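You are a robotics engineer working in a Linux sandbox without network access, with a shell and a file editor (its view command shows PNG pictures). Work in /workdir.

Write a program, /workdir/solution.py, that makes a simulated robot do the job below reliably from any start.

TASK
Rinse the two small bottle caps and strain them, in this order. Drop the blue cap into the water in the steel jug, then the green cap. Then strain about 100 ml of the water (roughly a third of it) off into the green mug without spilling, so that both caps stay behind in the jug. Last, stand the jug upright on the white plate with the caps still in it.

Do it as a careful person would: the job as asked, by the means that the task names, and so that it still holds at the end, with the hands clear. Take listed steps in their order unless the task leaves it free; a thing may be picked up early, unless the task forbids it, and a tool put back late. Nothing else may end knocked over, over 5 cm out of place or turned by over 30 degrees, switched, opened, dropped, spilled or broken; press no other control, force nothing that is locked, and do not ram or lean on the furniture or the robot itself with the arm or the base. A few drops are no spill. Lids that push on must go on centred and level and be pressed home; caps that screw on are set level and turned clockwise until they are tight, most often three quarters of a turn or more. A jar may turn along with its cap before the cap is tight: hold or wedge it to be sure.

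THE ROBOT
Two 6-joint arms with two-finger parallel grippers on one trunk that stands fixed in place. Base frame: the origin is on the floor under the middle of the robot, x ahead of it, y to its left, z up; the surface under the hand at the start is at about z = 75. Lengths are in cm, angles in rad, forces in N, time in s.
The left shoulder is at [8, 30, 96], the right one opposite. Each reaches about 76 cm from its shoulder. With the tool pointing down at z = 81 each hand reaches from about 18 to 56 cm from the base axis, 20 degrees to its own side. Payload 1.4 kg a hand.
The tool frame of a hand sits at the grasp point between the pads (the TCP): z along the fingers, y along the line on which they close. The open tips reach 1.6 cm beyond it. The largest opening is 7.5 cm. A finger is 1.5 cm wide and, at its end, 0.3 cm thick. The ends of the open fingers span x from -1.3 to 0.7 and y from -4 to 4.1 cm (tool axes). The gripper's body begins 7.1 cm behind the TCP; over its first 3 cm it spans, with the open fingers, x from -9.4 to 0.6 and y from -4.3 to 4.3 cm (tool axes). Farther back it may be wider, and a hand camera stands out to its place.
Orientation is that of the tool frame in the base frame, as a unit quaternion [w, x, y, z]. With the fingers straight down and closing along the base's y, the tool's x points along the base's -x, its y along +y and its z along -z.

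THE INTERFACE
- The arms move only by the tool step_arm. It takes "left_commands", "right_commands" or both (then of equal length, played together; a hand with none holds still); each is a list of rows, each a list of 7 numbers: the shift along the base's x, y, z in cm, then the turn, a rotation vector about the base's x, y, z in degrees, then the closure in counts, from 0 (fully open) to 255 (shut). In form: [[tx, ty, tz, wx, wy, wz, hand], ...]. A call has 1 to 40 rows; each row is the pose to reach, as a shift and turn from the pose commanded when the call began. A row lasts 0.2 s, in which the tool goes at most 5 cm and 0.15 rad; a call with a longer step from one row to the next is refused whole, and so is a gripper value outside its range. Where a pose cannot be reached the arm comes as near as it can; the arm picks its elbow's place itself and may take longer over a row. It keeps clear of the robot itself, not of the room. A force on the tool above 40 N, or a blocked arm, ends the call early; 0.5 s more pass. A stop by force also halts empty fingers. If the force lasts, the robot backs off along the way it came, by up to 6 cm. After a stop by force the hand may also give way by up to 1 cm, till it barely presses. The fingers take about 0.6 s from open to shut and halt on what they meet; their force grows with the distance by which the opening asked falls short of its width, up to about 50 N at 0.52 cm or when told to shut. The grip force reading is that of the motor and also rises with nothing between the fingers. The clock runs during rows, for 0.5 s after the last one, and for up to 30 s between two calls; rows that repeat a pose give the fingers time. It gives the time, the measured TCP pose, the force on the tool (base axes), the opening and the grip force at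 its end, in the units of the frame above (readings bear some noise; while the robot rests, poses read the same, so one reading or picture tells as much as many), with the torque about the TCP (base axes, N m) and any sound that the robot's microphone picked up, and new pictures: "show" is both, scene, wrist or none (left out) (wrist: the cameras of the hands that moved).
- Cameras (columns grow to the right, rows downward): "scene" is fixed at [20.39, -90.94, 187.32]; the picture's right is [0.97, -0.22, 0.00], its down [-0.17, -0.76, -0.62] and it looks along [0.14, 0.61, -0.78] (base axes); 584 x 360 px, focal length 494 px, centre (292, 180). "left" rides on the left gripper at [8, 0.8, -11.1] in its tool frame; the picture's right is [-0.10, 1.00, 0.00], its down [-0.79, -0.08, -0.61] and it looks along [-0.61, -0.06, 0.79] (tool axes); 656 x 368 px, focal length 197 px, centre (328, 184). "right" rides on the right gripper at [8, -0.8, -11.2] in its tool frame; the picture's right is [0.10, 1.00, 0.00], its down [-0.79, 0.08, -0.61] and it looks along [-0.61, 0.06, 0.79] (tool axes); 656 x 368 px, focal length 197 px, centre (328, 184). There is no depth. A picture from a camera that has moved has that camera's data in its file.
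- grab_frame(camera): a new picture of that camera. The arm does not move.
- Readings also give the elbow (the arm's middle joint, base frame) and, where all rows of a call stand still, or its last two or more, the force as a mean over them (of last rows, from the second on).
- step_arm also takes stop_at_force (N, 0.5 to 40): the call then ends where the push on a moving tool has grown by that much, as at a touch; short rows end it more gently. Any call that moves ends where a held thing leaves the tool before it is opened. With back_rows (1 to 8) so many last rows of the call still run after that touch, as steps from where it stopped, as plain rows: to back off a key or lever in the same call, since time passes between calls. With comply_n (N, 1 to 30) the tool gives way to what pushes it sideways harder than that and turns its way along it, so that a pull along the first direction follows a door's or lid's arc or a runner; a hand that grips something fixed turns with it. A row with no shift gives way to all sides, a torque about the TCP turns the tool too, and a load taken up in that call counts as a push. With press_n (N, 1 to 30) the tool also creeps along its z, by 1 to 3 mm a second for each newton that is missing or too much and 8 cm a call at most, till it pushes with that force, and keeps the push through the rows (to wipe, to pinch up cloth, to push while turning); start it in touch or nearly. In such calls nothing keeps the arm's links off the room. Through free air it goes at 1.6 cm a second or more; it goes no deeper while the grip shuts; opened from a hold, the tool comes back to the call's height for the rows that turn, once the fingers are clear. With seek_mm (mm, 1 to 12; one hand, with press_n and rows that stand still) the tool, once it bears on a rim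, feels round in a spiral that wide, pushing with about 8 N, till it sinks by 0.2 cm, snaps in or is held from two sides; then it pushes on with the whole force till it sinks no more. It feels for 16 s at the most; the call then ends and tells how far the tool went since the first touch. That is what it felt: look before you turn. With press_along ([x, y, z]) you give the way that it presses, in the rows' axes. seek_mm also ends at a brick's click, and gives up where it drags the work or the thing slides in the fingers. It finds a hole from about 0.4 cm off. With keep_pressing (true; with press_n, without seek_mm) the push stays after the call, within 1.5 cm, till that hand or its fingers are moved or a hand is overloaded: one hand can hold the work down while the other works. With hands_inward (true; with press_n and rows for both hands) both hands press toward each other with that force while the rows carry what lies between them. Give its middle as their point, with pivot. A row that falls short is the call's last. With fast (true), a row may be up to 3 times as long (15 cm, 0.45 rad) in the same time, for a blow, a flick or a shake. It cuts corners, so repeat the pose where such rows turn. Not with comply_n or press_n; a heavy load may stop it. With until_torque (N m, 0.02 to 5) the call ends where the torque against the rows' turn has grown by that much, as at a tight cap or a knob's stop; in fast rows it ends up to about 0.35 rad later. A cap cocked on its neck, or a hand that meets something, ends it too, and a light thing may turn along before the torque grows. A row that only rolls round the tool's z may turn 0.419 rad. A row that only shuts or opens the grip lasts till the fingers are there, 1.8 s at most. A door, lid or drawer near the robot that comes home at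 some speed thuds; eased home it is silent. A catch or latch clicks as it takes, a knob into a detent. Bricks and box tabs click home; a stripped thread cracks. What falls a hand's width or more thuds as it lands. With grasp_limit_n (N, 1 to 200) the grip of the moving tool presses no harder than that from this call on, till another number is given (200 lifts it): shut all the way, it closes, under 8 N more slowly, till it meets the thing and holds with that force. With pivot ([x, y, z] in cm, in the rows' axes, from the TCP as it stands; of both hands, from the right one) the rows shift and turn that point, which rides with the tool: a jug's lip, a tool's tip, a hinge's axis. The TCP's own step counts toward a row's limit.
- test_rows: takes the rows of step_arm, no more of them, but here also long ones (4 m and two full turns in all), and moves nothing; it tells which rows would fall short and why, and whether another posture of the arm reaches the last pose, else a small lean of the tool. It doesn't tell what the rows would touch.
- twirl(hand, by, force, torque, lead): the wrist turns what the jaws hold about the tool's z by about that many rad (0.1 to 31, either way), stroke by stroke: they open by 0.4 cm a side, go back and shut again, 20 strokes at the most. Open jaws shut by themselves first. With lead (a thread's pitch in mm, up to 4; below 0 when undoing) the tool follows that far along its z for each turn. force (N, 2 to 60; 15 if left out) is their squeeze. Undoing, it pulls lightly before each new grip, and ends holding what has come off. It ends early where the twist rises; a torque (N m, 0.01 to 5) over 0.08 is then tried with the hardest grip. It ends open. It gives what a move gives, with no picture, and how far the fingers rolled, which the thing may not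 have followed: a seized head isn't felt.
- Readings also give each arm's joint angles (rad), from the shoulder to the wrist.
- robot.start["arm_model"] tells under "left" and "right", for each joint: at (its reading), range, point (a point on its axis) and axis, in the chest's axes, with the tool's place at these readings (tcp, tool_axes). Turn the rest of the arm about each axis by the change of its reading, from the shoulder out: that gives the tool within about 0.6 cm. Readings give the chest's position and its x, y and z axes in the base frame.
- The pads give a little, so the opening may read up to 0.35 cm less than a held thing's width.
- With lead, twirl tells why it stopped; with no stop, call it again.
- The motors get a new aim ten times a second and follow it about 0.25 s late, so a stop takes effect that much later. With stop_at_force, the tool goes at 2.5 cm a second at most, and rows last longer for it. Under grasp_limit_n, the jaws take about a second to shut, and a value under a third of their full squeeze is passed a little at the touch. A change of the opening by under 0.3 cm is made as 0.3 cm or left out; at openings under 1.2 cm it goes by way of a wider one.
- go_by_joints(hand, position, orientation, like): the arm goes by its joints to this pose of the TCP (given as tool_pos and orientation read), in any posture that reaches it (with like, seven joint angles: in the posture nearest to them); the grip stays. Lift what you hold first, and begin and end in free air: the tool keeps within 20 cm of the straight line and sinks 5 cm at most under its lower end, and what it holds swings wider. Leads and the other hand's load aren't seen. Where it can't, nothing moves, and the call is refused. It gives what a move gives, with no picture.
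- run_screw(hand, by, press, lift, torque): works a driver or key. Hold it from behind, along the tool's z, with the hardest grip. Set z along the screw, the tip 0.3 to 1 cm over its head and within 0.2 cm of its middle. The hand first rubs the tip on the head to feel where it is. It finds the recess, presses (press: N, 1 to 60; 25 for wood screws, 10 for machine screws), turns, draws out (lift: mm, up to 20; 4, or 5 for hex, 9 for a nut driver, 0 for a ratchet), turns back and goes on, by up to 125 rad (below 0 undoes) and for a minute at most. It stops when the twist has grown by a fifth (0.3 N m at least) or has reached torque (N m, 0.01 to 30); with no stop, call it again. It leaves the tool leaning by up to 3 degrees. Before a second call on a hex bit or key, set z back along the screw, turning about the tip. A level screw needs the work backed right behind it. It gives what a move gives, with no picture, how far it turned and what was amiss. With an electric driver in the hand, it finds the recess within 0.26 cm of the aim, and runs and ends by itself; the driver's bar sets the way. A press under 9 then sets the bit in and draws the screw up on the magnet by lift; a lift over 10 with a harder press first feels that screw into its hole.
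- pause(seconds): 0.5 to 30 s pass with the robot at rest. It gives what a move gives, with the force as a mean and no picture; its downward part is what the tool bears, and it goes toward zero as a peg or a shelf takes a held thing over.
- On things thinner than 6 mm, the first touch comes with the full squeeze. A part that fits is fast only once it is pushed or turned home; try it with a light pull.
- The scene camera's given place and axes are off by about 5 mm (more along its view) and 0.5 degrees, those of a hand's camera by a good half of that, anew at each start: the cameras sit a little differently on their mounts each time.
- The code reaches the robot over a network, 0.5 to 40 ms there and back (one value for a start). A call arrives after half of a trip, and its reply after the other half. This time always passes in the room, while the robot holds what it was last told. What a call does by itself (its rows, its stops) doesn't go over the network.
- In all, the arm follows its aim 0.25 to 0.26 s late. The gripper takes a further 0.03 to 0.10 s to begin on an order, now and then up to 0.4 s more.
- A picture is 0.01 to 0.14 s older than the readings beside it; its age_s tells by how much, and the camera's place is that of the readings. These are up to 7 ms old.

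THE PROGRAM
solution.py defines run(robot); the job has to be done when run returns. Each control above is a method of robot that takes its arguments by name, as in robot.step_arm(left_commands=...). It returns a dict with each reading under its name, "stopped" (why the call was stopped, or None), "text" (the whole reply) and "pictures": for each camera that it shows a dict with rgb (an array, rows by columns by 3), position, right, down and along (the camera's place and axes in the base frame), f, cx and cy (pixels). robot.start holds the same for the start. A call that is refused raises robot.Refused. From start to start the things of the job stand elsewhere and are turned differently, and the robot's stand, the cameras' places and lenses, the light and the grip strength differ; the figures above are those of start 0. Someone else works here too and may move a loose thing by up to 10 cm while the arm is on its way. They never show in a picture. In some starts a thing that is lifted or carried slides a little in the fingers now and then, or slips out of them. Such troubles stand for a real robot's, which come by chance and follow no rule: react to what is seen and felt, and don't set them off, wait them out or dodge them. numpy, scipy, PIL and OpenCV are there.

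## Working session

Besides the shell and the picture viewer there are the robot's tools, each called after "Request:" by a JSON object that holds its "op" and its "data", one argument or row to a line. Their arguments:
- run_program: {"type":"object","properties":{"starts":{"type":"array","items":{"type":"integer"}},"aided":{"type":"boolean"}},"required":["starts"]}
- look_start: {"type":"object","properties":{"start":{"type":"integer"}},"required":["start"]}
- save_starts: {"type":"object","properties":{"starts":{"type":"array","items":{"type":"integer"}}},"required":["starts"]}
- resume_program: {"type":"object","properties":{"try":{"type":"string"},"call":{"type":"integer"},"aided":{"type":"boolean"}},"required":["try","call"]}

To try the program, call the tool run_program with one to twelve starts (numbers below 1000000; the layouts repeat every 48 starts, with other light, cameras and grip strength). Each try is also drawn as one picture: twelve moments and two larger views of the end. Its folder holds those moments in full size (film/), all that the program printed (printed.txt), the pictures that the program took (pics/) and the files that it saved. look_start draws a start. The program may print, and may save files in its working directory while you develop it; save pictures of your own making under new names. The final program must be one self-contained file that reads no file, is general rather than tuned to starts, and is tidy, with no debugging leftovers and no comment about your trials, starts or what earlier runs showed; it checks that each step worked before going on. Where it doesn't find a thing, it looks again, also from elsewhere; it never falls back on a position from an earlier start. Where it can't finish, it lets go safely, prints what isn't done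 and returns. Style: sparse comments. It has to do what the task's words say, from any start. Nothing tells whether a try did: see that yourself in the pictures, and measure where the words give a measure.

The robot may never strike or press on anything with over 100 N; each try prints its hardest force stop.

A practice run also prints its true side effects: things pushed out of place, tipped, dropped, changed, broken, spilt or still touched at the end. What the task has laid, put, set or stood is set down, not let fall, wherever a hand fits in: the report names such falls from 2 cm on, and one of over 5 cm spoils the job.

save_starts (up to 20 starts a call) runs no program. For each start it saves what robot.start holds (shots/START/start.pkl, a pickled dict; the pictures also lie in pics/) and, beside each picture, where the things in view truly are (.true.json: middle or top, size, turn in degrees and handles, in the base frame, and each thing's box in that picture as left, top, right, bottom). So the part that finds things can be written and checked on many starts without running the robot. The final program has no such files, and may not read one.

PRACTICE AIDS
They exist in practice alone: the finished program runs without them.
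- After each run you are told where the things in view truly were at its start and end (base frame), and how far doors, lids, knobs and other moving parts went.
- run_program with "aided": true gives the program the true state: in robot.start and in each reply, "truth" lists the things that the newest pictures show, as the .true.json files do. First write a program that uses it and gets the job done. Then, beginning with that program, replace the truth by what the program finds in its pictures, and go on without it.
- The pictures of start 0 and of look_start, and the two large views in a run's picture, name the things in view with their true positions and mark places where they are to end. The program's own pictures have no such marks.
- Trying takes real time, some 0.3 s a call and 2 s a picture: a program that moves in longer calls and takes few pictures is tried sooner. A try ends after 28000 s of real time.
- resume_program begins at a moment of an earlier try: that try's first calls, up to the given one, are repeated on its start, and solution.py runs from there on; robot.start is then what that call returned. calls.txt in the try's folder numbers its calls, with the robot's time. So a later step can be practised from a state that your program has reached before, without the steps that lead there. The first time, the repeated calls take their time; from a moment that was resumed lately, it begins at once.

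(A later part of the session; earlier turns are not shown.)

```bash
cd /workdir && cat dev/p0_geom.py dev/p2_plan.py dev/p5_cell.py
```

```text
import copy
from collections import namedtuple

import cv2
import numpy as np
from numpy.lib.stride_tricks import sliding_window_view
from scipy.optimize import least_squares
from scipy.spatial.transform import Rotation

TABLE = 75.0
UP = np.array([0.0, 0.0, 1.0])
rad = np.radians


# ---------------------------------------------------------------- geometry

def rot(vec):
    return cv2.Rodrigues(np.asarray(vec, float))[0]


def rotvec(R):
    return Rotation.from_matrix(R).as_rotvec()


def unit(v):
    v = np.asarray(v, float)
    return v / np.linalg.norm(v)


def frame(R, p):
    T = np.eye(4)
    T[:3, :3], T[:3, 3] = R, p
    return T


def inverse(T):
    return frame(T[:3, :3].T, -T[:3, :3].T @ T[:3, 3])


def apply(T, points):
    return np.asarray(points, float) @ T[:3, :3].T + T[:3, 3]


def shifted(T, by):
    return frame(T[:3, :3], T[:3, 3] + by)


def turned(T, vec, pivot):
    R = rot(vec)
    return frame(R @ T[:3, :3], pivot + R @ (T[:3, 3] - pivot))


def gap(A, B):
    """Distance and angle between two poses."""
    return np.linalg.norm(A[:3, 3] - B[:3, 3]), np.linalg.norm(rotvec(A[:3, :3] @ B[:3, :3].T))


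def between(A, B, step, turn):
    """Poses along the straight way from A to B, without A."""
    v, d = rotvec(B[:3, :3] @ A[:3, :3].T), B[:3, 3] - A[:3, 3]
    n = int(max(np.linalg.norm(d) / step, np.linalg.norm(v) / turn)) + 1
    return [frame(rot(v * s) @ A[:3, :3], A[:3, 3] + d * s) for s in np.arange(1, n + 1) / n]


def wrap(a):
    return (a + np.pi) % (2 * np.pi) - np.pi


def heading(a):
    return np.array([np.cos(a), np.sin(a), 0.0])


def bearing(v):
    return np.arctan2(v[1], v[0])


def standing(xy, yaw=0.0, lift=0.0):
    return frame(rot(UP * yaw), [xy[0], xy[1], TABLE + lift])


def tool_pose(pos, azimuth, lean):
    """Fingers leaning from straight down toward the azimuth, with the camera trailing."""
    z = heading(azimuth) * np.sin(lean) - UP * np.cos(lean)
    y = heading(azimuth + np.pi / 2)
    return frame(np.column_stack([np.cross(y, z), y, z]), pos)


def tips_at(pos, azimuth, lean):
    T = tool_pose(pos, azimuth, lean)
    return shifted(T, -1.6 * T[:3, 2])


def ring(radius, z, n=48):
    a = np.arange(n) * 2 * np.pi / n
    return np.column_stack([radius * np.cos(a), radius * np.sin(a), np.full(n, z)])


def blur(a, sigma):
    return cv2.GaussianBlur(a, (0, 0), sigma)


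class Kinematics:
    """Six joints: a yaw, three parallel pitches, a wrist yaw and a roll."""
    JOINTS = [0, 1, 3, 4, 5, 6]

    def __init__(self, model, chest):
        J = self.JOINTS
        self.at = np.array(model["at"])[J]
        self.range = np.array(model["range"])[J]
        self.point = P = np.array(model["point"])[J] + chest
        self.axis = A = np.array([unit(model["axis"][j]) for j in J])
        axes = Rotation.from_matrix(np.array(model["tool_axes"]).T).as_matrix()
        self.home = frame(axes, np.array(model["tcp"]) + chest)
        self.base = P[0] * [1, 1, 0]
        out = np.cross(A[1], UP)
        self.yaw0 = bearing(out)
        wrist = P[5] + A[5] * ((P[4] - P[5]) @ A[5])
        flat = [np.array([(p - self.base) @ out, p[2]]) for p in (P[1], P[2], P[3], wrist)]
        links = np.diff(flat, axis=0)
        self.shoulder = flat[0]
        self.length = np.linalg.norm(links, axis=1)
        self.slope0 = np.arctan2(links[:, 1], links[:, 0])
        self.wrist = apply(inverse(self.home), wrist)
        self.swing0 = np.arcsin(axes[:, 2] @ A[1])
        self.swing_sign = np.sign(np.cross(A[4], axes[:, 2]) @ A[1])
        self.roll_sign = np.sign(A[5] @ axes[:, 2])

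    def chain(self, q):
        T, out = np.eye(4), []
        for p, a, d in zip(self.point, self.axis, q - self.at):
            R = rot(a * d)
            T = T @ frame(R, p - R @ p)
            out.append(T)
        return out

    def fk(self, q):
        return self.chain(q)[-1] @ self.home

    def ik(self, T):
        """Elbow-up joint angles for a tool pose, or None beyond the reach."""
        z = T[:3, 2]
        w = apply(T, self.wrist) - self.base
        yaw = bearing(w)
        c, s = np.cos(yaw), np.sin(yaw)
        swing = np.arcsin(np.clip(z[1] * c - z[0] * s, -1, 1))
        pitch = wrap(np.arctan2(z[2], z[0] * c + z[1] * s) + np.pi / 2) - np.pi / 2
        a, b, hand = self.length
        d = np.array([np.hypot(w[0], w[1]) - hand * np.cos(pitch), w[2] - hand * np.sin(pitch)]) - self.shoulder
        cos_bend = (d @ d - a * a - b * b) / (2 * a * b)
        if abs(cos_bend) > 1:
            return None
        bend = np.arccos(cos_bend)
        upper = bearing(d) + np.arctan2(b * np.sin(bend), a + b * cos_bend)
        drop = self.slope0 - [upper, upper - bend, pitch]
        q = self.at + [wrap(yaw - self.yaw0) * self.axis[0, 2], drop[0], drop[1] - drop[0], drop[2] - drop[1],
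                       (swing - self.swing0) * self.swing_sign, 0]
        M = self.fk(q)[:3, :3].T @ T[:3, :3]
        q[5] = wrap(q[5] + self.roll_sign * np.arctan2(M[1, 0], M[0, 0]))
        return q

    def margin(self, q):
        """Room to the nearest joint stop; a straight elbow counts as one."""
        bend = self.slope0[0] - self.slope0[1] + q[2] - self.at[2]
        return min((q - self.range[:, 0]).min(), (self.range[:, 1] - q).min(), 0.5 * (bend - 0.1))

    def places(self, q):
        """Joint points, joint axes and the tool pose."""
        chain = self.chain(q)
        return (np.array([apply(T, p) for T, p in zip(chain, self.point)]),
                np.array([T[:3, :3] @ a for T, a in zip(chain, self.axis)]), chain[-1] @ self.home)

    def torques(self, q, load=0.0, load_at=(0, 0, 0)):
        """Rough gravity torques (N m), with a load (kg) at a place in the tool frame."""
        P, A, T = self.places(q)
        masses = [(1.2, (P[1] + P[2]) / 2, 2), (1.0, (P[2] + P[3]) / 2, 3), (0.4, P[3], 3), (0.4, P[4], 4),
                  (0.7, apply(T, [-4, 0, -10]), 6), (load, apply(T, load_at), 6)]
        out = np.zeros(6)
        for kg, c, n in masses:
            r = c - P[:n]
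            out[:n] += 0.098 * kg * (r[:, 0] * A[:n, 1] - r[:, 1] * A[:n, 0])
        return out


# ---------------------------------------------------------------- shapes and free paths

CAP_SIZE = {"blue": (1.6, 1.3), "green": (1.35, 1.1)}
MUG_RADIUS, MUG_HEIGHT, MUG_BORE, MUG_FLOOR = 3.9, 9.5, 3.55, 0.85
PLATE_RADIUS, PLATE_HEIGHT, PLATE_FLOOR = 9.9, 2.0, 0.6
JUG_HEIGHT, JUG_MOUTH, JUG_FOOT, JUG_SPOUT = 11.0, 3.45, 4.3, 4.4
JUG_WALL, JUG_FLOOR, JUG_KG = 0.1, 0.3, 0.18
# The jug's and the mug's own x points to the handle.
STRAP_WIDTH, EAR_WIDTH = 1.5, 1.4
JUG_LIP = np.array([-JUG_SPOUT, 0, JUG_HEIGHT])
JUG_STRAP = np.array([[3.6, 0, 9.1], [4.5, 0, 9.55], [5.5, 0, 9.7], [6.5, 0, 9.5], [7.3, 0, 8.9], [7.85, 0, 8.0],
                      [8.0, 0, 7.2], [7.8, 0, 6.1], [7.2, 0, 5.0], [6.3, 0, 4.0], [5.3, 0, 3.35], [4.3, 0, 3.05]])
MUG_EAR = np.array([[4.3, 0, 7.9], [5.5, 0, 8.1], [6.7, 0, 7.3], [7.2, 0, 5.9], [6.9, 0, 4.4], [5.9, 0, 3.2],
                    [4.5, 0, 2.5]])
# Upright cylinders that enclose each thing: offset along its x, radius, height.
COLUMNS = {"jug": [(0, JUG_FOOT, 6), (0, 3.8, JUG_HEIGHT), (-3.4, 1.1, JUG_HEIGHT), (5, 1.1, 9.8), (7, 1.1, 9.6)],
           "mug": [(0, MUG_RADIUS, MUG_HEIGHT), (5, 1.2, 8.7), (6.7, 1.1, 8.3)],
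           "plate": [(0, PLATE_RADIUS, PLATE_HEIGHT)],
           "blue": [(0, *CAP_SIZE["blue"])], "green": [(0, *CAP_SIZE["green"])]}


def jug_radius(h):
    return np.maximum(JUG_FOOT - 0.09 * h, JUG_MOUTH)


JUG_SKIN = np.vstack([ring(jug_radius(h), h, 16) for h in (0, 2, 4, 6, 7.5, 9, JUG_HEIGHT)] + [JUG_LIP, JUG_STRAP])


def jug_rim(n):
    """Points on the rim and their outward directions."""
    a = (np.arange(n) + 0.5) * 2 * np.pi / n - np.pi
    a = a - 0.3 * np.sin(a)
    r = JUG_MOUTH - 0.06 + (JUG_SPOUT - JUG_MOUTH - 0.04) * np.exp(-(a / 0.38) ** 2)
    points = np.column_stack([-r * np.cos(a), r * np.sin(a), np.full(n, JUG_HEIGHT - 0.1)])
    out = np.cross(UP, np.roll(points, -1, axis=0) - np.roll(points, 1, axis=0))
    return points, out / np.linalg.norm(out, axis=1, keepdims=True)


def water_kept(J):
    """Millilitres that the jug can hold in this pose. Its narrow spout lets little out before the round rim would."""
    up = J[2, :3]
    level = (ring(JUG_MOUTH + 0.1, JUG_HEIGHT - 0.1, 180) @ up).min()
    z = np.arange(JUG_FLOOR + 0.025, JUG_HEIGHT, 0.05)
    r = jug_radius(z) - JUG_WALL
    s = np.clip((level - up[2] * z) / (np.hypot(up[0], up[1]) + 1e-4) / r, -1, 1)
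    return 0.05 * np.sum(r * r * (np.arccos(-s) + s * np.sqrt(1 - s * s)))


def drooped(angle):
    """The motion of a jug that slides by turning about the pads on its handle, spout downward."""
    return turned(np.eye(4), [0, -angle, 0], np.array([7.4, 0, 8.0]))


def hand_balls(width):
    """Balls (x, y, z, radius) that fill the hand and its camera, in the tool frame."""
    balls = [(x, s * (width / 2 + y), z, r) for s in (-1, 1)
             for x, y, z, r in ((0, 0.1, 0.9, 0.7), (-0.6, 0.2, -0.6, 1.1), (-1.2, 0.5, -2.6, 1.7), (-2.2, 0.9, -5.2, 2.6))]
    balls += [(x, y, -9, 2.3) for x in (-7.4, -4.4, -1.4) for y in (-3, 0, 3)]
    return np.array(balls + [(-4.4, 0, -12.5, 3.6), (3, 0, -12.3, 1.5), (8, 0, -11.3, 2.4)])


def hand_hulls(width):
    """Convex point sets that cover the hand in its own camera's picture."""
    finger = np.array([[0.75, 0, 1.6], [-0.7, 0, 1.6], [-4.7, 0, -4.3], [-6, 0, -7], [0.75, 0, -7], [0.75, 0.3, 1.6],
                       [0.75, 2.9, -5.0], [0.75, 2.6, -7], [-4.4, 3.6, -4.6], [-5.5, 3.2, -7]]) + [0, width / 2, 0]
    body = np.array([[x, y, z] for x in (-9.4, 0.6) for y in (-4.5, 4.5) for z in (-6.6, -12)])
    return finger, finger * [1, -1, 1], body


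def arm_balls(kin, q, width):
    """Balls for a whole arm, in the base frame."""
    P, _, T = kin.places(q)
    hand = hand_balls(width)
    wrist = apply(T, kin.wrist)
    links = np.vstack([np.linspace(P[1], P[2], 5)[2:], np.linspace(P[2], P[3], 6)[1:], wrist,
                       wrist + 4.5 * unit(P[4] - wrist)])
    return np.vstack([np.column_stack([apply(T, hand[:, :3]), hand[:, 3]]),
                      np.column_stack([links, np.full(len(links), 4.2)])])


class Obstacles:
    """Things on the table, the robot's own stand and the other arm."""

    def __init__(self, things, balls):
        self.columns = np.array([[*apply(T, [x, 0, 0])[:2], r, T[2, 3] + h]
                                 for name, T in things.items() for x, r, h in COLUMNS[name]] + [[0, 0, 6, 200]])
        self.balls = balls

    def room(self, balls):
        """Least distance of balls from anything but the table top."""
        P, r, C = balls[:, :3], balls[:, 3], self.columns
        side = np.linalg.norm(P[:, None, :2] - C[:, :2], axis=2) - C[:, 2]
        over = P[:, 2:] - C[:, 3]
        things = np.hypot(np.maximum(side, 0), np.maximum(over, 0)) + np.minimum(np.maximum(side, over), 0)
        stand = np.maximum.reduce([P[:, 0] - 15, abs(P[:, 1]) - 45, P[:, 2] - 92])
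        return min((np.minimum(things.min(axis=1), stand) - r).min(), self.from_arm(balls).min() - 1.5)

    def from_arm(self, balls):
        return np.linalg.norm(balls[:, None, :3] - self.balls[:, :3], axis=2) - self.balls[:, 3] - balls[:, 3:]


def headroom(balls):
    return (balls[:, 2] - balls[:, 3]).min() - TABLE


def route(start, goal, weights, slack, detour, tries=400):
    """Corners of a short path along which slack stays above zero, or no worse than at the nearer end."""
    ends = min(slack(start), 0), min(slack(goal), 0)

    def length(a, b):
        return np.linalg.norm((a - b) * weights)

    def free(a, b):
        steps = np.linspace(a, b, int(length(a, b) / 1.5) + 2)[1:-1]
        for x in steps[np.argsort(np.arange(len(steps)) % 4, kind="stable")]:
            allowed = min(0, ends[0] + 0.15 * length(x, start), ends[1] + 0.15 * length(x, goal))
            if slack(x) < allowed - 0.2:
                return False
        return True

    if free(start, goal):
        return [start, goal]
    dice = np.random.default_rng(0)
    vias = sorted((detour(dice) for _ in range(tries)), key=lambda v: length(start, v) + length(v, goal))
    for branches in (0, 3):
        trees = [[start]], [[goal]]
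        for via in (via for via in vias if slack(via) > 0):
            links = []
            for tree in trees:
                near = tree[:1] + sorted(tree[1:], key=lambda path: length(path[-1], via))[:branches]
                links.append(next((path + [via] for path in near if free(path[-1], via)), None))
                if links[-1]:
                    tree.append(links[-1])
            if all(links):
                return links[0] + links[1][-2::-1]
    return None


# ---------------------------------------------------------------- the workplace

class Cell:
    """The robot, its calibration and what is known about the things on the table."""
    # Radius, inward angle, height, azimuth from the radius and lean of the poses that calibrate an arm.
    ROUND = [(42, -5, 94, 80, 25), (44, 30, 94, -90, -15), (50, 10, 100, -30, 25), (48, 40, 94, 70, 25),
             (44, 50, 96, 100, -15), (34, 15, 94, 100, -15), (34, 30, 94, -10, 25), (34, 5, 94, -100, -15)]
    SWEEP = [(40, 0), (58, 25), (58, -22), (36, -30), (36, 30), (66, 0), (26, 0), (52, 45), (52, -45)]
    SURE = {"blue": 0.35, "green": 0.35, "mug": 0.2, "plate": 0.5, "jug": 0.5}
    # The table's near edge may face any of these ways.
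    EDGE = np.array([heading(a) for a in rad(np.arange(-40, 41, 10))])
    HEIGHT = {"blue": 1, "green": 1, "mug": 6, "plate": 1, "jug": 9}

    def __init__(self, robot):
        self.robot, self.last = robot, robot.start
        chest = np.array(robot.start["chest position"])
        self.kinematics = {name: Kinematics(robot.start["arm_model"][name], chest) for name in ("left", "right")}
        self.calibration = Calibration(self.kinematics)
        self.arms = {name: Arm(self, name) for name in self.kinematics}
        self.things = {}
        self.visits = []
        self.votes = np.zeros(len(EAR_HEADINGS))
        self.brink = np.full(len(self.EDGE), np.inf)

    def place(self, name):
        return self.things[name][:3, 3]

    def note(self, name, T, views):
        if name == "mug":
            # From some sides the mug hides its handle, so the pictures of it are pooled.
            stayed = name in self.things and gap(T, self.things[name])[0] < 3
            self.votes = self.votes * (0.7 if stayed else 0.05) + sum(ear_votes(view, T) for view in views)
            T = standing(T[:3, 3], EAR_HEADINGS[np.argmax(self.votes)])
        self.things[name] = T
        self.brink = np.minimum(self.brink, self.EDGE @ T[:3, 3] - min(COLUMNS[name][0][1], 6))

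    def supports(self, point, radius):
        """Whether the table is sure to be under a disc, judged by where things have stood."""
        return (self.EDGE @ point - radius > self.brink).all()

    def obstacles(self, arm, skip=(), alone=False):
        """What is in an arm's way; alone counts on the other arm being parked."""
        things = {name: T for name, T in self.things.items() if name not in skip}
        other = arm.other
        return Obstacles(things, other.balls(other.ik(other.rest) if alone else other.q))

    def scene(self):
        view = View(self.robot.grab_frame(camera="scene")["pictures"]["scene"])
        if self.calibration.scene is not None:
            view.pose = self.calibration.scene.pose
        for arm in self.arms.values():
            view.hide(arm.balls(arm.q))
        return view

    def calibrate(self):
        for arm in self.arms.values():
            arm.line(shifted(arm.pose, UP * 11))
        for arm in self.arms.values():
            arm.park()
        scene = self.scene()
        scene.rgb = (scene.rgb + self.scene().rgb) / 2
        self.calibration.begin(scene)
        for name in EDGES:
            self.spot(name, [scene])
        for arm in self.arms.values():
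            for radius, inward, z, azimuth, lean in self.ROUND:
                arm.travel(tool_pose(arm.polar(radius, rad(inward), z), -arm.side * rad(inward + azimuth), rad(lean)))
                arm.look(learn=True)
            arm.park()
        for name in list(self.things):
            self.spot(name, [scene])

    def survey(self):
        if self.calibration.scene is None:
            self.calibrate()
        for name in ("jug", "mug", "plate"):
            self.study(name)
        self.clear()
        scene = self.scene()
        for name in CAP_SIZE:
            self.things.pop(name, None)
            self.spot(name, [scene])

    def clear(self):
        for arm in self.arms.values():
            arm.rise(14)
            arm.park()

    def nearest(self, point):
        return min(self.arms.values(), key=lambda arm: arm.distance(point))

    def unobstructed(self, name, views):
        """The pictures with what other tall things cover masked."""
        tall = {other: T for other, T in self.things.items() if other != name and other in ("jug", "mug")}
        return [view.without(tall) for view in views]

    def spot(self, name, views, anywhere=False):
        """Notes where the pictures show a thing; False if they do not."""
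        views = self.unobstructed(name, views)
        known = name in self.things
        T, score = find(views, name, self.place(name) if known else None)
        if score < self.SURE[name] and known and anywhere:
            T, score = find(views, name)
        if score > self.SURE[name]:
            self.note(name, T, views)
        return score > self.SURE[name]

    def moved(self, name, views):
        """Whether the pictures show that a thing has left its place. Its new place is noted if they show that too."""
        views, before, sure = self.unobstructed(name, views), self.things[name], self.SURE[name]
        near, credit, hidden = find_near(views, name, before)
        if credit > sure and gap(near, before)[0] > 1.2:
            self.note(name, near, views)
        credit += 1.2 * sure * hidden
        T, score = find(views, name, before[:3, 3])
        if score > max(sure, credit + 0.15) and gap(T, before)[0] > 1.2:
            self.note(name, T, views)
        return self.things[name] is not before or credit < 0.6 * sure

    def glance(self, skip=(), busy=None):
        """Keeps track of things, and tells whether any has been moved."""
        scene, changed = self.scene(), False
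        for name, before in list(self.things.items()):
            if name not in skip and self.moved(name, [scene]):
                if self.things[name] is before and name not in CAP_SIZE:
                    self.study(name, busy)
                changed |= gap(self.things[name], before)[0] > 1.2
        return changed

    def peek(self, arm, target, distance=20.0, slant=(20, 40)):
        """A picture of a point from a place that has not been tried in vain, or None."""
        T = arm.vantage(target, distance, rad(slant))
        if T is None:
            return None
        arm.travel(T)
        view = arm.look(learn=True)
        self.visits.append(view.eye)
        return view

    def study(self, name, busy=None, slant=(20, 40)):
        """Takes a close look at a thing with a hand that is not busy, and searches the table if need be."""
        self.visits = []
        hints = 2 * (name in self.things)
        sweep = list(self.SWEEP)
        for _ in range(16):
            if not hints and not sweep:
                break
            target = self.place(name) + UP * self.HEIGHT[name] if hints else np.array([*sweep.pop(0), TABLE + 4])
            arm = busy.other if busy else self.nearest(target)
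            if not busy:
                arm.other.park()
            view = self.peek(arm, target, 20.0 if hints else 28.0, slant) or self.peek(arm, target, 28.0, (0, 55))
            if view and self.spot(name, [view], anywhere=True):
                if np.linalg.norm((self.place(name) - target)[:2]) < 5:
                    return view
                hints = 1
            elif hints == 2 and self.spot(name, [self.scene()], anywhere=True) or hints:
                hints -= 1
        raise Trouble(f"cannot find the {name}")
```

```bash
cd /workdir && cat dev/p3_see.py dev/p6_caps.py; ls runs | tail -40
```

```text
# ---------------------------------------------------------------- finding things

# An edge is (feature, full contrast, weight, points, outward directions), in the thing's own frame and as seen from
# the given eyes. The feature is higher inside it. With a negative contrast it is higher outside or on the edge itself;
# with a tuple, on either side.

def arc(eyes, radius, z, near, n):
    """The part of a circle that faces the eye, or the rest of it."""
    half = np.arccos(np.minimum(radius / (np.hypot(eyes[:, :1], eyes[:, 1:2]) + 1e-6), 0.9))
    a = np.arctan2(eyes[:, 1:2], eyes[:, :1])
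    a = a + half * np.linspace(-0.9, 0.9, n) if near else a + np.pi + (np.pi - half) * np.linspace(-0.9, 0.9, n)
    out = np.dstack([np.cos(a), np.sin(a), np.zeros_like(a)])
    return out * radius + UP * z, out


def flanks(eyes, radii, heights):
    half = np.arccos(np.minimum(radii / (np.hypot(eyes[:, :1], eyes[:, 1:2]) + 1e-6), 1))
    a = np.arctan2(eyes[:, 1:2], eyes[:, :1]) + np.hstack([half, -half])
    out = np.dstack([np.cos(a), np.sin(a), np.zeros_like(a)])
    return out * np.tile(radii, 2)[:, None] + UP * np.tile(heights, 2)[:, None], out


def both_sides(points, width):
    sides = np.repeat([[0, 1, 0], [0, -1, 0]], len(points), axis=0)
    return np.vstack([points, points]) + sides * width / 2, sides


def cap_edges(name, eyes):
    radius, height = CAP_SIZE[name]
    return [(name, 1, 1, *arc(eyes, radius, 0, True, 8)), (name, 1, 1, *arc(eyes, radius, height, False, 8))]


def mug_edges(name, eyes):
    heights = np.linspace(1.5, MUG_HEIGHT - 1, 6)
    return [("green", 1, 1, *flanks(eyes, np.full(6, MUG_RADIUS), heights)),
            ("green", 1, 0.5, *arc(eyes, MUG_RADIUS - 0.2, 0, True, 8)),
            ("green", -1, 1, *arc(eyes, MUG_RADIUS - 0.1, MUG_HEIGHT, True, 12)),
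            ("green", 1, 0.4, *both_sides(MUG_EAR[1:6], EAR_WIDTH))]


def plate_edges(name, eyes):
    return [("pink", 1, 0.6, ring(2.4, PLATE_FLOOR, 12), ring(2.5, 0, 12)),
            ("light", (0.25,), 1, ring(PLATE_RADIUS, PLATE_HEIGHT, 36), ring(1, 0, 36))]


def jug_edges(name, eyes):
    return [("light", -0.7, 1, *jug_rim(40)), ("light", (0.5,), 0.25, *both_sides(JUG_STRAP[1:8], STRAP_WIDTH))]


EDGES = {"jug": jug_edges, "mug": mug_edges, "plate": plate_edges, "blue": cap_edges, "green": cap_edges}


def agreement(view, name, poses, reach):
    """How well each pose explains a picture, and the share of its edges that is in sight."""
    R, p = poses[:, :3, :3].transpose(0, 2, 1), poses[:, None, :3, 3]
    eyes = ((view.eye - p) @ poses[:, :3, :3])[:, 0]
    reach = np.maximum(reach, 1.1 * np.linalg.norm(eyes, axis=1) / view.f)[:, None, None]
    score = seen = total = 0
    for feature, contrast, weight, points, out in EDGES[name](name, eyes):
        inner, outer = (view.probe(feature, (points + side * out * reach) @ R + p) for side in (-1, 1))
        if isinstance(contrast, tuple):
            step = abs(inner - outer) / contrast[0]
        elif contrast < 0:
            step = (inner - np.maximum(outer, view.probe(feature, points @ R + p))) / contrast
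        else:
            step = (inner - outer) / contrast
        step = np.tanh(1.5 * step)
        score = score + weight * np.nan_to_num(step).mean(axis=1)
        seen = seen + weight * np.isfinite(step).mean(axis=1)
        total += weight
    return score / total, seen / total


def rating(views, name, poses, reach):
    """The mean agreement over the views that show the thing; it falls where less than one does."""
    score, seen = np.sum([agreement(view, name, poses, reach) for view in views], axis=0)
    return score / np.maximum(seen, 0.8)


def upright(X):
    poses = np.tile(np.eye(4), (len(X), 1, 1))
    poses[:, :3, :3] = Rotation.from_rotvec(X[:, 3:] * UP).as_matrix()
    poses[:, :3, 3] = X[:, :3]
    return poses


def grid(*axes):
    return np.stack(np.meshgrid(*axes, indexing="ij"), axis=-1).reshape(-1, len(axes))


def find(views, name, around=None, span=12.0, yaw=None):
    """The best standing pose of a thing and its rating, anywhere on the table or around a place."""
    step = 0.55 if name == "jug" else 0.7 if name in CAP_SIZE else 1.0
    low, high = ((16, -55), (92, 58)) if around is None else (around[:2] - span, around[:2] + span + 0.01)
    X = grid(np.arange(low[0], high[0], step), np.arange(low[1], high[1], step), [TABLE], [yaw or 0.0])
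    reach = 0.8 * step
    X = X[np.argsort(-rating(views, name, upright(X), reach))[:150]]
    turn = rad(15) * (name in ("jug", "mug") and yaw is None)
    if turn:
        X = (X[:, None] + grid([0], [0], [0], np.arange(24) * turn)).reshape(-1, 4)
    for keep in (100, 30, 10, 3, 2, 1):
        X = X[np.argsort(-rating(views, name, upright(X), reach))[:keep]]
        step, turn, reach = step * 0.5, turn * 0.55, max(reach * 0.6, 0.2)
        around = np.array([-1, 0, 1])
        X = (X[:, None] + grid(around * step, around * step, [0], around * turn if turn else [0])).reshape(-1, 4)
    poses = upright(X)
    best = poses[np.argmax(rating(views, name, poses, reach))]
    return best, rating(views, name, best[None], 0.6 if name == "plate" else 0.4)[0]


def find_near(views, name, T):
    """The best pose close to T with the same heading, its rating, and the share of the thing that is hidden."""
    T, score = find(views, name, T[:3, 3], 0.5, bearing(T[:3, 0]))
    return T, score, max(1 - sum(agreement(view, name, T[None], 0.4)[1][0] for view in views) / 0.8, 0)


EAR_HEADINGS = rad(np.arange(0, 360, 5))


def ear_votes(view, T):
    """For each heading, how green the picture is where the mug's handle would show beside its body."""
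    body = np.vstack([ring(MUG_RADIUS + 0.4, 0), ring(MUG_RADIUS + 0.2, MUG_HEIGHT)])
    shown = np.float32(view.free > view.outline(apply(T, body)))
    ear = np.linspace(MUG_EAR[:-1], MUG_EAR[1:], 3, endpoint=False).reshape(-1, 3)
    ears = np.array([apply(standing(T[:3, 3], yaw), ear) for yaw in EAR_HEADINGS])
    return view.sample(np.nan_to_num(view.feature("green") - 0.25) * shown, ears).mean(axis=1)


def jug_droop(view, expected):
    """The droop that explains where the holding hand's camera, placed in the jug's frame, sees the foot; or NaN."""
    angles = expected + rad(np.arange(-7, 17, 0.2))
    foot = np.array([heading(a) * JUG_FOOT for a in np.linspace(-1, 1, 61)])
    strip = view.sample(np.log(view.rgb + 10), np.array([apply(drooped(a), foot) for a in angles]))
    edge = np.tanh(np.linalg.norm(np.gradient(blur(strip, 1.0), axis=0), axis=2) / 0.1).mean(axis=1)
    k = np.argmax((edge - 0.6 * abs(angles - expected))[:-16])
    if edge[k] < np.median(edge) + 0.12:
        return np.nan
    # The foot is bevelled, and only its outer side looks the same in any light.
    fall = np.maximum(-np.gradient(edge), 0)[k:k + 16] * (edge[k:k + 16] < 0.75 * edge[k])
    return np.average(angles[k:k + 16], weights=fall ** 2 + 1e-9)


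def through_mouth(view, T, radius, height, points):
    """Whether points inside a vessel, given in its frame, can be seen through its mouth."""
    eye = apply(inverse(T), view.eye)
    at_rim = points + (eye - points) * (height - points[..., 2:]) / (eye[2] - points[..., 2:])
    inside = np.hypot(at_rim[..., 0], at_rim[..., 1]) < radius - 0.3
    return inside & (view.sample(view.free, apply(T, points)) > 0)


def fit_bore(view, T):
    """The mug's pose, shifted a little so that the inner edge of its rim matches this one picture."""
    points, out = ring(MUG_BORE, MUG_HEIGHT, 90), ring(1, 0, 90)
    grey = np.where(view.free, blur(view.rgb.mean(axis=2), 0.7), np.float32("nan"))
    for reach in (0.5, 0.3, 0.2):
        offsets = np.arange(-reach, reach + 0.01, 0.02)
        across = apply(T, points[:, None] + out[:, None] * offsets[:, None])
        slope = np.nan_to_num(np.gradient(blur(view.sample(grey, across), 1.0), axis=1))
        seen, weight = offsets[np.argmax(slope, axis=1)], np.clip(20 * slope.max(axis=1), 0, 16)
        x = least_squares(lambda x: np.r_[np.arcsinh((out[:, :2] @ x - seen) * weight), x / 0.4], np.zeros(2)).x
        T = shifted(T, T[:3, :2] @ x)
    return T


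MUG_LEVELS = np.arange(1.0, 5.1, 0.05)


def blue_steps(view, T):
    """For each level, how much bluer the mug's far wall is below it than above; NaN where it is out of sight."""
    T, half = fit_bore(view, T), 14
    heights = MUG_LEVELS[0] + 0.05 * np.arange(-half, len(MUG_LEVELS) + half)
    around = bearing(apply(inverse(T), view.eye)) + np.pi + np.linspace(-1, 1, 41)
    wall = np.array([heading(a) * MUG_BORE for a in around]) + heights[:, None, None] * UP
    r, _, b = cv2.split(view.sample(np.log(view.rgb + 8), apply(T, wall)))
    tint = np.where(through_mouth(view, T, MUG_BORE, MUG_HEIGHT, wall), cv2.blur(b - r, (5, 1)), np.nan)
    kernel = np.clip(np.arange(half, -half - 1, -1) / 5, -1, 1)
    steps = sliding_window_view(tint, len(kernel), axis=0) @ kernel / kernel[:half].sum()
    return np.array([np.nanmedian(row) if np.isfinite(row).sum() >= 10 else np.nan for row in steps])


def mug_water(curves):
    """The millilitres that blue steps from several pictures show, 0 if there is no water line, or None if in doubt."""
    counts = np.isfinite(curves).sum(axis=0)
    steps = np.nansum(curves, axis=0) / np.sqrt(np.maximum(counts, 1))
    k = np.argmax(steps)
    near = abs(MUG_LEVELS - MUG_LEVELS[k]) < 0.9
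    if steps[k] < 0.06:
        return 0.0 if counts[8:].min() > 2 else None
    if steps[~near].max() > 0.7 * steps[k] or counts[max(k - 4, 0)] < min(len(curves), 2):
        return None
    level = np.average(MUG_LEVELS[near], weights=np.maximum(steps[near] - 0.7 * steps[k], 0))
    return np.pi * MUG_BORE ** 2 * (level - MUG_FLOOR)


def shows_inside(view, J, name):
    """How plainly the jug's floor shows a dark disc with the tint of a cap; from 2 on it is one."""
    points = grid(np.arange(-4, 4, 0.1), np.arange(-4, 4, 0.1), [2.5]).reshape(80, 80, 3)
    seen = through_mouth(view, J, JUG_MOUTH - JUG_WALL, JUG_HEIGHT, points)
    seen &= np.linalg.norm(points[..., :2], axis=2) < 3.9
    colours = view.sample(np.log(blur(view.rgb, 1.0) + 8), apply(J, points)) * seen[..., None]
    radius = np.linalg.norm(points[20:61, 20:61, :2], axis=2) / CAP_SIZE[name][0]
    means, shares = [], []
    for zone in (radius < 0.7, (radius > 1) & (radius < 1.25)):
        kernel = np.float32(zone / zone.sum())
        shares.append(cv2.filter2D(np.float32(seen), -1, kernel, borderType=cv2.BORDER_CONSTANT))
        means.append(cv2.filter2D(colours, -1, kernel, borderType=cv2.BORDER_CONSTANT) / (shares[-1][..., None] + 1e-3))
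    r, g, b = cv2.split(means[0] - means[1])
    tint = b - g if name == "blue" else 2 * g - r - b
    return np.max(np.minimum(tint / 0.015, -g / 0.04) * (shares[0] > 0.7) * (shares[1] > 0.4))


# ---------------------------------------------------------------- the caps

def cheapest(options, complaint):
    """The option whose first item, its cost, is least."""
    best = min(options, key=lambda option: option[0], default=[np.inf])
    if not np.isfinite(best[0]):
        raise Trouble(complaint)
    return best


class Cap:
    OPENING, FORCE = 5.5, 14

    def __init__(self, cell, name):
        self.cell, self.name = cell, name
        self.diameter = 2 * CAP_SIZE[name][0]
        self.arm = self.picked_at = None
        self.doubtful = False

    def held(self):
        return self.arm is not None and self.arm.closure == 255 and self.arm.width > 0.8

    def drop_options(self, arm):
        """Tool poses with the fingertips just inside the jug's mouth."""
        mouth = self.cell.place("jug") + UP * (JUG_HEIGHT - 0.3)
        obstacles = self.cell.obstacles(arm, ("jug", self.name), alone=True)
        for lean in rad([5, 20, 35, 45]):
            T = tips_at(mouth, arm.outward(mouth), lean)
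            yield 3 * lean + arm.effort([T, shifted(T, UP * 6)], obstacles, 4.0), T

    def grasp_options(self):
        centre = self.cell.place(self.name)
        on_plate = np.linalg.norm(centre - self.cell.place("plate"))
        skip = [self.name] + ["plate"] * int(on_plate < PLATE_RADIUS)
        if "plate" in skip:
            centre = centre + UP * np.interp(on_plate, [4.5, PLATE_RADIUS - 1.5], [PLATE_FLOOR, PLATE_HEIGHT])
        for arm in self.cell.arms.values():
            onward = min(cost for cost, _ in self.drop_options(arm)) + arm.distance(centre) / 10
            obstacles = self.cell.obstacles(arm, skip, alone=True)
            for lean in rad([0, 15, 30, 45]):
                for turn in rad(np.arange(-120, 121, 15)):
                    # A leaning finger meets the cap with the lower corner of its tip.
                    azimuth = arm.outward(centre) + turn
                    T = tips_at(centre + UP * 0.25 + (UP + heading(azimuth)) * 0.75 * np.sin(lean), azimuth, lean)
                    way = [shifted(T, UP * z) for z in (0.2, 4, 8, 13)]
                    cost = onward + 5 * lean + abs(turn) + arm.effort(way, obstacles, self.OPENING)
                    yield cost, arm, T, 13 - 6 * lean

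    def pick(self):
        cell, name = self.cell, self.name
        _, arm, T, hover = cheapest(self.grasp_options(), f"no room to grasp the {name} cap")
        self.arm = arm
        planned = cell.place(name)
        arm.other.park()
        arm.jaws(self.OPENING)
        arm.travel(shifted(T, UP * hover))
        if cell.glance([name], arm):
            raise Trouble(f"things around the {name} cap are not where they were")
        arm.other.park()
        for height in (3.0, 0.0):
            if not cell.spot(name, [arm.look(learn=True)]) or np.linalg.norm(cell.place(name) - planned) > 1.5:
                raise Trouble(f"the {name} cap is not where it was")
            self.picked_at = shifted(T, cell.place(name) - planned)
            arm.line(shifted(self.picked_at, UP * height), 1.0 + height / 2)
        arm.settle(self.picked_at)
        arm.jaws(0, self.FORCE)
        if not 0.8 < arm.width < self.diameter + 0.5:
            arm.jaws(self.OPENING)
            raise Trouble(f"missed the {name} cap")
        arm.line(shifted(self.picked_at, UP * 13), 2.0)

    def drop(self):
        cell, arm = self.cell, self.arm
        cell.glance([self.name], arm)
        arm.other.park()
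        _, T = cheapest(self.drop_options(arm), "the jug is out of reach")
        planned = cell.things["jug"]
        arm.travel(shifted(T, UP * 6))
        J, score, _ = find_near([arm.look()], "jug", planned)
        if score < cell.SURE["jug"] or gap(J, planned)[0] > 1.2:
            if not cell.spot("jug", [cell.scene()]):
                cell.study("jug", busy=arm)
                arm.other.park()
            J = cell.things["jug"]
            if gap(J, planned)[0] > 1.5:
                raise Trouble("the jug is not where it was")
        goal = shifted(T, J[:3, 3] - planned[:3, 3])
        for height in (1.8, 0.0):
            arm.line(shifted(goal, UP * height), 1.2)
            arm.settle(shifted(goal, UP * height), 0.25)
        if not self.held():
            raise Trouble(f"lost the {self.name} cap")
        arm.jaws(arm.width + 1.0)
        arm.line(shifted(goal, UP * 6))
        arm.jaws(7.5)

    def in_jug(self, let_go_inside):
        """Looks into the jug. A cap let go inside it also counts if it is hidden there and shows nowhere else."""
        cell = self.cell
        views = []
        for slant in ((0, 7), (5, 14)):
            views.append(cell.study("jug", slant=slant))
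            if shows_inside(views[-1], cell.things["jug"], self.name) > 2:
                return True
        return let_go_inside and not any(cell.spot(self.name, [view], True) for view in views + [cell.scene()])

    def rinse(self):
        cell, name = self.cell, self.name
        if not self.held():
            cell.glance()
            if self.doubtful or name not in cell.things:
                seen = cell.spot(name, [cell.scene()], anywhere=True)
                if not seen and self.picked_at is not None and self.in_jug(False):
                    return cell.things.pop(name)
                cell.study(name)
            self.pick()
        self.drop()
        if not self.in_jug(True):
            raise Trouble(f"the {name} cap is not in the jug")
        cell.things.pop(name)

    def recover(self):
        self.doubtful = True
        if self.arm:
            self.arm.rise(16)
            if not self.held():
                self.arm.jaws(7.5)

    def let_go(self):
        if self.held():
            self.arm.travel(shifted(self.picked_at, UP * 13))
            self.arm.line(shifted(self.picked_at, UP * 0.2), 1.5)
            self.arm.jaws(self.OPENING)
        self.recover()
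011_start6
012_start6
013_start6
014_start11
014_start2
014_start20
014_start9
015_start9
016_start9
017_start2
018_start9
019_start2
020_start11
020_start2
020_start20
020_start9
021_start0
021_start13
021_start20
021_start3
021_start30
021_start31
021_start7
021_start8
022_start30
023_start31
024_start31
025_start31
026_start0
026_start1
026_start12
026_start17
026_start23
026_start26
026_start33
026_start7
027_start23
028_start23
029_start23
030_start23
```

```bash
cd /workdir && grep -n "Jug  take" runs/026_start1/printed.txt | head; sed -n '/dumped s2/,$p' runs/026_start1/printed.txt | cut -c1-190 | head -170
```

```text
52:100   231s  372r >> Jug  take right
65:124   285s  515r >> Jug  take right
79:149   349s  694r >> Jug  take left
94:175   397s  843r >> Jug  take right
137:218   476s 1163r >> Jug  take right
 95   219s  348r == dumped s2 at call 95
 95   219s  348r >> Jug  strain
 95   219s  348r >> Cell  study mug
 97   226s  361r    find [36] mug 0.55 [ 45.48 -30.45] [-0.54 -0.05  0.  ]
 97   226s  361r    ear [-0.54 -0.05  0.  ] votes 1.09
 98   226s  363r >> Cell  study jug
100   231s  371r    find [38] jug 0.67 [39.3  -4.75] [-0.29 -0.16 -0.62]
100   231s  372r plan pour_options right handle lean 55 at 0 None 1.3s
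100   231s  372r >> Jug  take right
110   250s  405r    shut right 1.2 56.4
113   255s  432r    foot 41 nan
114   260s  461r    off right [1.17 0.78 1.83] 5.1 deg load 0.00
115   262s  468r    relax right lead [-1.26 -0.79 -2.04] went [0.02 0.   0.08] [-0.9, -0.1, 3.0] true [40.3, -5.6, 80.5] yaw -101.0 tilt 0 (call 115)
118   267s  479r trouble: the jug slid as it was lifted
119   274s  490r >> Jug  strain
119   274s  490r >> Cell  study mug
121   279s  501r    find [42] mug 0.60 [ 45.44 -30.5 ] [-0.59 -0.1  -0.47]
121   279s  501r    ear [-0.59 -0.1   0.  ] votes 1.06
122   279s  503r >> Cell  study jug
124   285s  514r    find [44] jug 0.64 [40.19 -4.22] [-0.47 -0.43  0.25]
124   285s  515r plan pour_options right handle lean 55 at 0 None 1.3s
124   285s  515r >> Jug  take right
132   303s  553r    shut right 1.22 56.4
137   309s  595r    foot 47 nan
138   314s  620r    off right [0.9  0.86 2.2 ] 4.8 deg load 0.00
139   317s  629r    relax right lead [-1.79 -1.34 -3.31] went [0.09 0.05 0.28] [-3.2, -1.7, 4.8] true [41.1, -5.0, 80.5] yaw -99.0 tilt 0 (call 139)
141   321s  639r    off right [-0.17 -0.13 -0.59] 1.4 deg load 0.00
142   322s  642r trouble: the jug slid as it was lifted
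143   329s  652r >> Jug  strain
143   329s  652r >> Cell  study mug
145   333s  662r    find [48] mug 0.57 [ 45.39 -30.53] [-0.63 -0.13  0.18]
145   333s  662r    ear [-0.63 -0.13  0.  ] votes 0.99
146   333s  665r >> Cell  study jug
148   340s  678r    find [50] jug 0.67 [41.   -3.61] [-0.39 -0.44  0.21]
148   340s  679r plan pour_options left rim lean 20 at -94 (array([40., -4.]), -120) 1.5s
149   349s  694r >> Jug  take left
154   359s  714r    moved? [51, 52] jug False near 0.85 hidden 0.00 [0. 0.] [-0.39 -0.44  0.21]
156   362s  723r    shut left 0.53 55.9
157   365s  736r    off left [ 0.01  0.08 -0.8 ] 0.6 deg load 0.48
158   366s  741r >> Jug  carry
159   366s  742r    hang 53 seen None droop 0.0 tilt 0.9 true 7 [-0.93 -0.16 -0.61]
160   368s  750r    off left [-0.08 -0.13  0.75] 0.8 deg load 0.48
161   368s  752r    hang 54 seen None droop 0.0 tilt 0.8 true 8 [-0.78  0.01 -0.59]
165   371s  765r    hang 55 seen None droop 0.0 tilt 0.4 true 8 [-0.78  0.02 -0.62]
166   371s  766r >> Jug  set_down
168   377s  792r    relax left lead [ 0.05  0.13 -0.02] went [0. 0. 0.] [-3.4, 2.8, 1.6] true [39.3, -5.8, 81.0] yaw -124.0 tilt 7 (call 168)
171   383s  810r    after set_down true [39.5, -5.8, 80.5] yaw -125.0 tilt 0 (call 171) | believed [39.07 -5.6  80.5 ] yaw -120 tilt 0.0 None
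172   383s  812r >> Cell  study jug
175   397s  842r    find [58] jug 0.75 [40.2  -4.72] [-0.36 -0.43 -1.71]
175   397s  843r plan pour_options right handle lean 55 at 0 None 1.2s
175   397s  843r >> Jug  take right
183   415s  889r    shut right 1.21 56.5
186   419s  912r    foot 61 -0.8
186   419s  912r >> Jug  carry
187   419s  914r    hang 62 seen 0.1 droop 0.0 tilt 0.8 true 1 [-0.47 -0.42 -0.05]
188   424s  956r    off right [1.23 0.83 1.55] 5.4 deg load 0.48
189   424s  958r    foot 63 nan
189   424s  958r    hang 63 seen nan droop 0.0 tilt 4.9 true 17 [0.26 0.44 3.86]
190   428s  978r    off right [-0.29  0.55 -0.29] 3.4 deg load 0.48
191   428s  980r    foot 64 nan
191   428s  980r    hang 64 seen nan droop 0.0 tilt 3.2 true 4 [-0.58 -0.67  3.12]
192   431s  993r    off right [ 0.07 -0.15 -0.23] 1.9 deg load 0.48
193   431s  994r    foot 65 nan
193   431s  994r    hang 65 seen nan droop 0.0 tilt 1.2 true 2 [-0.68 -0.58  3.09]
197   434s 1008r    foot 66 nan
197   434s 1008r    hang 66 seen nan droop 0.0 tilt 0.8 true 2 [-0.68 -0.44  3.08]
198   434s 1010r    foot 67 nan
198   434s 1010r    hang 67 seen nan droop 0.0 tilt 0.8 true 2 [-0.68 -0.44  3.08]
198   434s 1010r trouble: the jug has slid in the fingers
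198   434s 1010r >> Jug  put_down
199   434s 1011r    foot 68 nan
199   434s 1011r    hang 68 seen nan droop 0.0 tilt 0.8 true 2 [-0.68 -0.44  3.08]
199   434s 1011r >> Jug  carry
200   434s 1014r    foot 69 nan
200   434s 1014r    hang 69 seen nan droop 0.0 tilt 0.8 true 2 [-0.68 -0.44  3.08]
202   438s 1030r    foot 70 nan
202   438s 1030r    hang 70 seen nan droop 0.0 tilt 0.8 true 5 [-0.56 -0.08  3.3 ]
204   442s 1047r    foot 71 nan
204   442s 1047r    hang 71 seen nan droop 0.0 tilt 0.9 true 4 [-0.68 -0.08  3.3 ]
207   443s 1055r    foot 72 nan
207   443s 1055r    hang 72 seen nan droop 0.0 tilt 0.7 true 4 [-0.61 -0.1   3.27]
207   443s 1055r >> Jug  set_down
208   449s 1081r    off right [1.65 1.13 2.59] 9.5 deg load 0.00
209   452s 1096r    relax right lead [-3.07 -1.33 -3.92] went [0.09 0.17 0.31] [1.8, -3.9, 0.8] true [33.2, -20.0, 80.5] yaw -118.0 tilt 0 (call 209)
211   456s 1109r    off right [-0.03 -0.21 -0.52] 1.7 deg load 0.00
212   458s 1114r    after set_down true [33.2, -20.0, 80.5] yaw -118.0 tilt 0 (call 212) | believed [ 31.07 -21.6   80.5 ] yaw -120 tilt 0.0 None
213   465s 1131r >> Jug  strain
213   465s 1131r >> Cell  study mug
215   470s 1144r    find [73] mug 0.61 [ 45.42 -30.59] [-0.6  -0.19 -0.42]
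215   470s 1144r    ear [-0.6  -0.19  0.  ] votes 1.03
216   470s 1148r >> Cell  study jug
218   476s 1162r    find [75] jug 0.68 [ 33.66 -18.72] [-0.41 -0.35 -0.54]
218   476s 1163r plan pour_options right handle lean 55 at 0 None 1.3s
218   476s 1163r >> Jug  take right
226   494s 1207r    shut right 1.2 56.4
228   497s 1223r    foot 78 -0.6
228   497s 1223r >> Jug  carry
229   497s 1225r    hang 79 seen -0.0 droop 0.0 tilt 0.6 true 1 [-0.46 -0.26 -0.02]
231   501s 1241r    hang 80 seen 0.3 droop 0.0 tilt 0.4 true 1 [-0.51 -0.25 -0.01]
233   504s 1257r    hang 81 seen 0.4 droop 0.0 tilt 0.4 true 1 [-0.59 -0.36 -0.06]
234   504s 1259r    hang 82 seen 0.4 droop 0.0 tilt 0.4 true 1 [-0.59 -0.36 -0.06]
235   504s 1260r    hang 83 seen 0.4 droop 0.0 tilt 0.4 true 1 [-0.59 -0.36 -0.06]
236   504s 1262r    moved? [83, 84] mug False near 0.63 hidden 0.00 [0. 0.] [-0.6  -0.19  0.  ]
236   504s 1262r >> Jug  tip
236   504s 1262r tip az 50 skew 0 rise 0.0 water 338 keep 243
238   508s 1294r    hang 85 seen 0.6 droop 0.0 tilt 31.8 true 32 [-0.68 -0.24 -0.05]
240   510s 1314r    hang 86 seen 0.6 droop 0.0 tilt 38.2 true 38 [-0.62 -0.23 -0.01]
241   510s 1317r    moved? [86, 87] mug False near 0.59 hidden 0.00 [0. 0.] [-0.6  -0.19  0.  ]
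243   516s 1377r    hang 88 seen 0.2 droop 0.0 tilt 52.8 true 53 [-0.62 -0.29  0.06]
247   521s 1444r    hang 89 seen 0.2 droop 0.0 tilt 56.3 true 56 [-0.53 -0.26 -0.02]
250   527s 1486r    hang 90 seen 0.7 droop 0.0 tilt 20.6 true 20 [-0.61 -0.24  0.01]
253   530s 1506r    hang 91 seen 0.4 droop 0.0 tilt 0.3 true 0 [-0.61 -0.34 -0.05]
253   530s 1506r >> Jug  measure
256   540s 1541r    near [92] mug 0.64 hidden 0.00 [ 0.09 -0.02] [-0.51 -0.21  0.  ]
256   540s 1541r    steps [92] peak 0.225 at 48 ml, from 1.0
258   545s 1559r    near [93] mug 0.58 hidden 0.00 [0.03 0.03] [-0.57 -0.16  0.  ]
258   545s 1559r    steps [93] peak 0.258 at 44 ml, from 1.0
258   545s 1559r MUG 45 kept 241 sum 287
259   545s 1565r plan pour_options right handle lean 55 at 0 None 1.2s
261   558s 1598r >> Jug  carry
262   558s 1600r    hang 95 seen 0.4 droop 0.0 tilt 0.4 true 0 [-0.66 -0.28 -0.06]
263   558s 1601r    hang 96 seen 0.4 droop 0.0 tilt 0.4 true 0 [-0.66 -0.28 -0.06]
264   558s 1602r    moved? [96, 97] mug False near 0.63 hidden 0.00 [0. 0.] [-0.6  -0.19  0.  ]
264   558s 1602r >> Jug  tip
264   558s 1602r tip az 50 skew 0 rise 0.0 water 241 keep 189
266   563s 1635r    hang 98 seen 0.6 droop 0.0 tilt 43.5 true 43 [-0.55 -0.28  0.06]
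268   565s 1648r    hang 99 seen 0.4 droop 0.0 tilt 49.7 true 50 [-0.58 -0.36  0.05]
269   565s 1650r    moved? [99, 100] mug False near 0.58 hidden 0.00 [0. 0.] [-0.6  -0.19  0.  ]
271   569s 1681r    hang 101 seen 0.3 droop 0.0 tilt 58.6 true 59 [-0.55 -0.22  0.02]
277   576s 1746r    hang 102 seen 0.3 droop 0.0 tilt 62.0 true 62 [-0.57 -0.3   0.05]
280   582s 1793r    hang 103 seen 0.6 droop 0.0 tilt 19.7 true 20 [-0.64 -0.31 -0.03]
282   585s 1805r    hang 104 seen 0.6 droop 0.0 tilt 0.3 true 1 [-0.61 -0.33 -0.03]
282   585s 1805r >> Jug  measure
285   595s 1841r    near [105] mug 0.62 hidden 0.00 [ 0.08 -0.03] [-0.52 -0.22  0.  ]
285   595s 1841r    steps [105] peak 0.215 at 115 ml, from 1.0
287   600s 1855r    near [106] mug 0.56 hidden 0.00 [-0.02  0.03] [-0.62 -0.16  0.  ]
287   600s 1855r    steps [106] peak 0.250 at 113 ml, from 1.0
287   600s 1855r MUG 114 kept 189 sum 303
287   600s 1855r about 114 ml are in the mug
287   600s 1855r >> Jug  serve
288   600s 1860r plan plate_options right handle lean 55 at 0 None 0.3s
290   612s 1897r >> Jug  carry
291   612s 1898r    hang 108 seen 0.6 droop 0.0 tilt 0.5 true 1 [-0.58 -0.3   0.01]
293   618s 1923r    hang 109 seen 0.3 droop 0.0 tilt 0.8 true 1 [-0.75 -0.38 -0.14]
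295   622s 1937r    hang 110 seen 0.3 droop 0.0 tilt 0.6 true 1 [-0.79 -0.42 -0.23]
296   626s 1950r    off right [ 0.34 -0.04  0.76] 0.9 deg load 0.48
297   626s 1952r    hang 111 seen 0.1 droop 0.0 tilt 0.9 true 1 [-0.69 -0.56 -0.18]
299   629s 1966r    hang 112 seen 0.3 droop 0.0 tilt 0.8 true 1 [-0.54 -0.61 -0.22]
301   631s 1971r    hang 113 seen 0.3 droop 0.0 tilt 0.4 true 0 [-0.54 -0.56 -0.24]
302   631s 1972r >> Jug  set_down
304   637s 2000r    relax right lead [-0.21 -0.32 -0.39] went [-0.01  0.02 -0.  ] [-2.4, -0.8, 2.8] true [59.5, 1.6, 81.1] yaw -149.0 tilt 1 (call 304)
306   642s 2027r    off right [-0.27  0.   -0.67] 0.9 deg load 0.00
307   643s 2035r    after set_down true [59.5, 1.7, 81.1] yaw -149.0 tilt 0 (call 307) | believed [58.85  0.67 81.1 ] yaw -150 tilt 0.0 None
310   652s 2095r    find [115] jug 0.90 [60.67  1.61] [-0.41 -1.04 -1.28]
310   652s 2095r done
310   652s 2095r == dumped s9 at call 310
```

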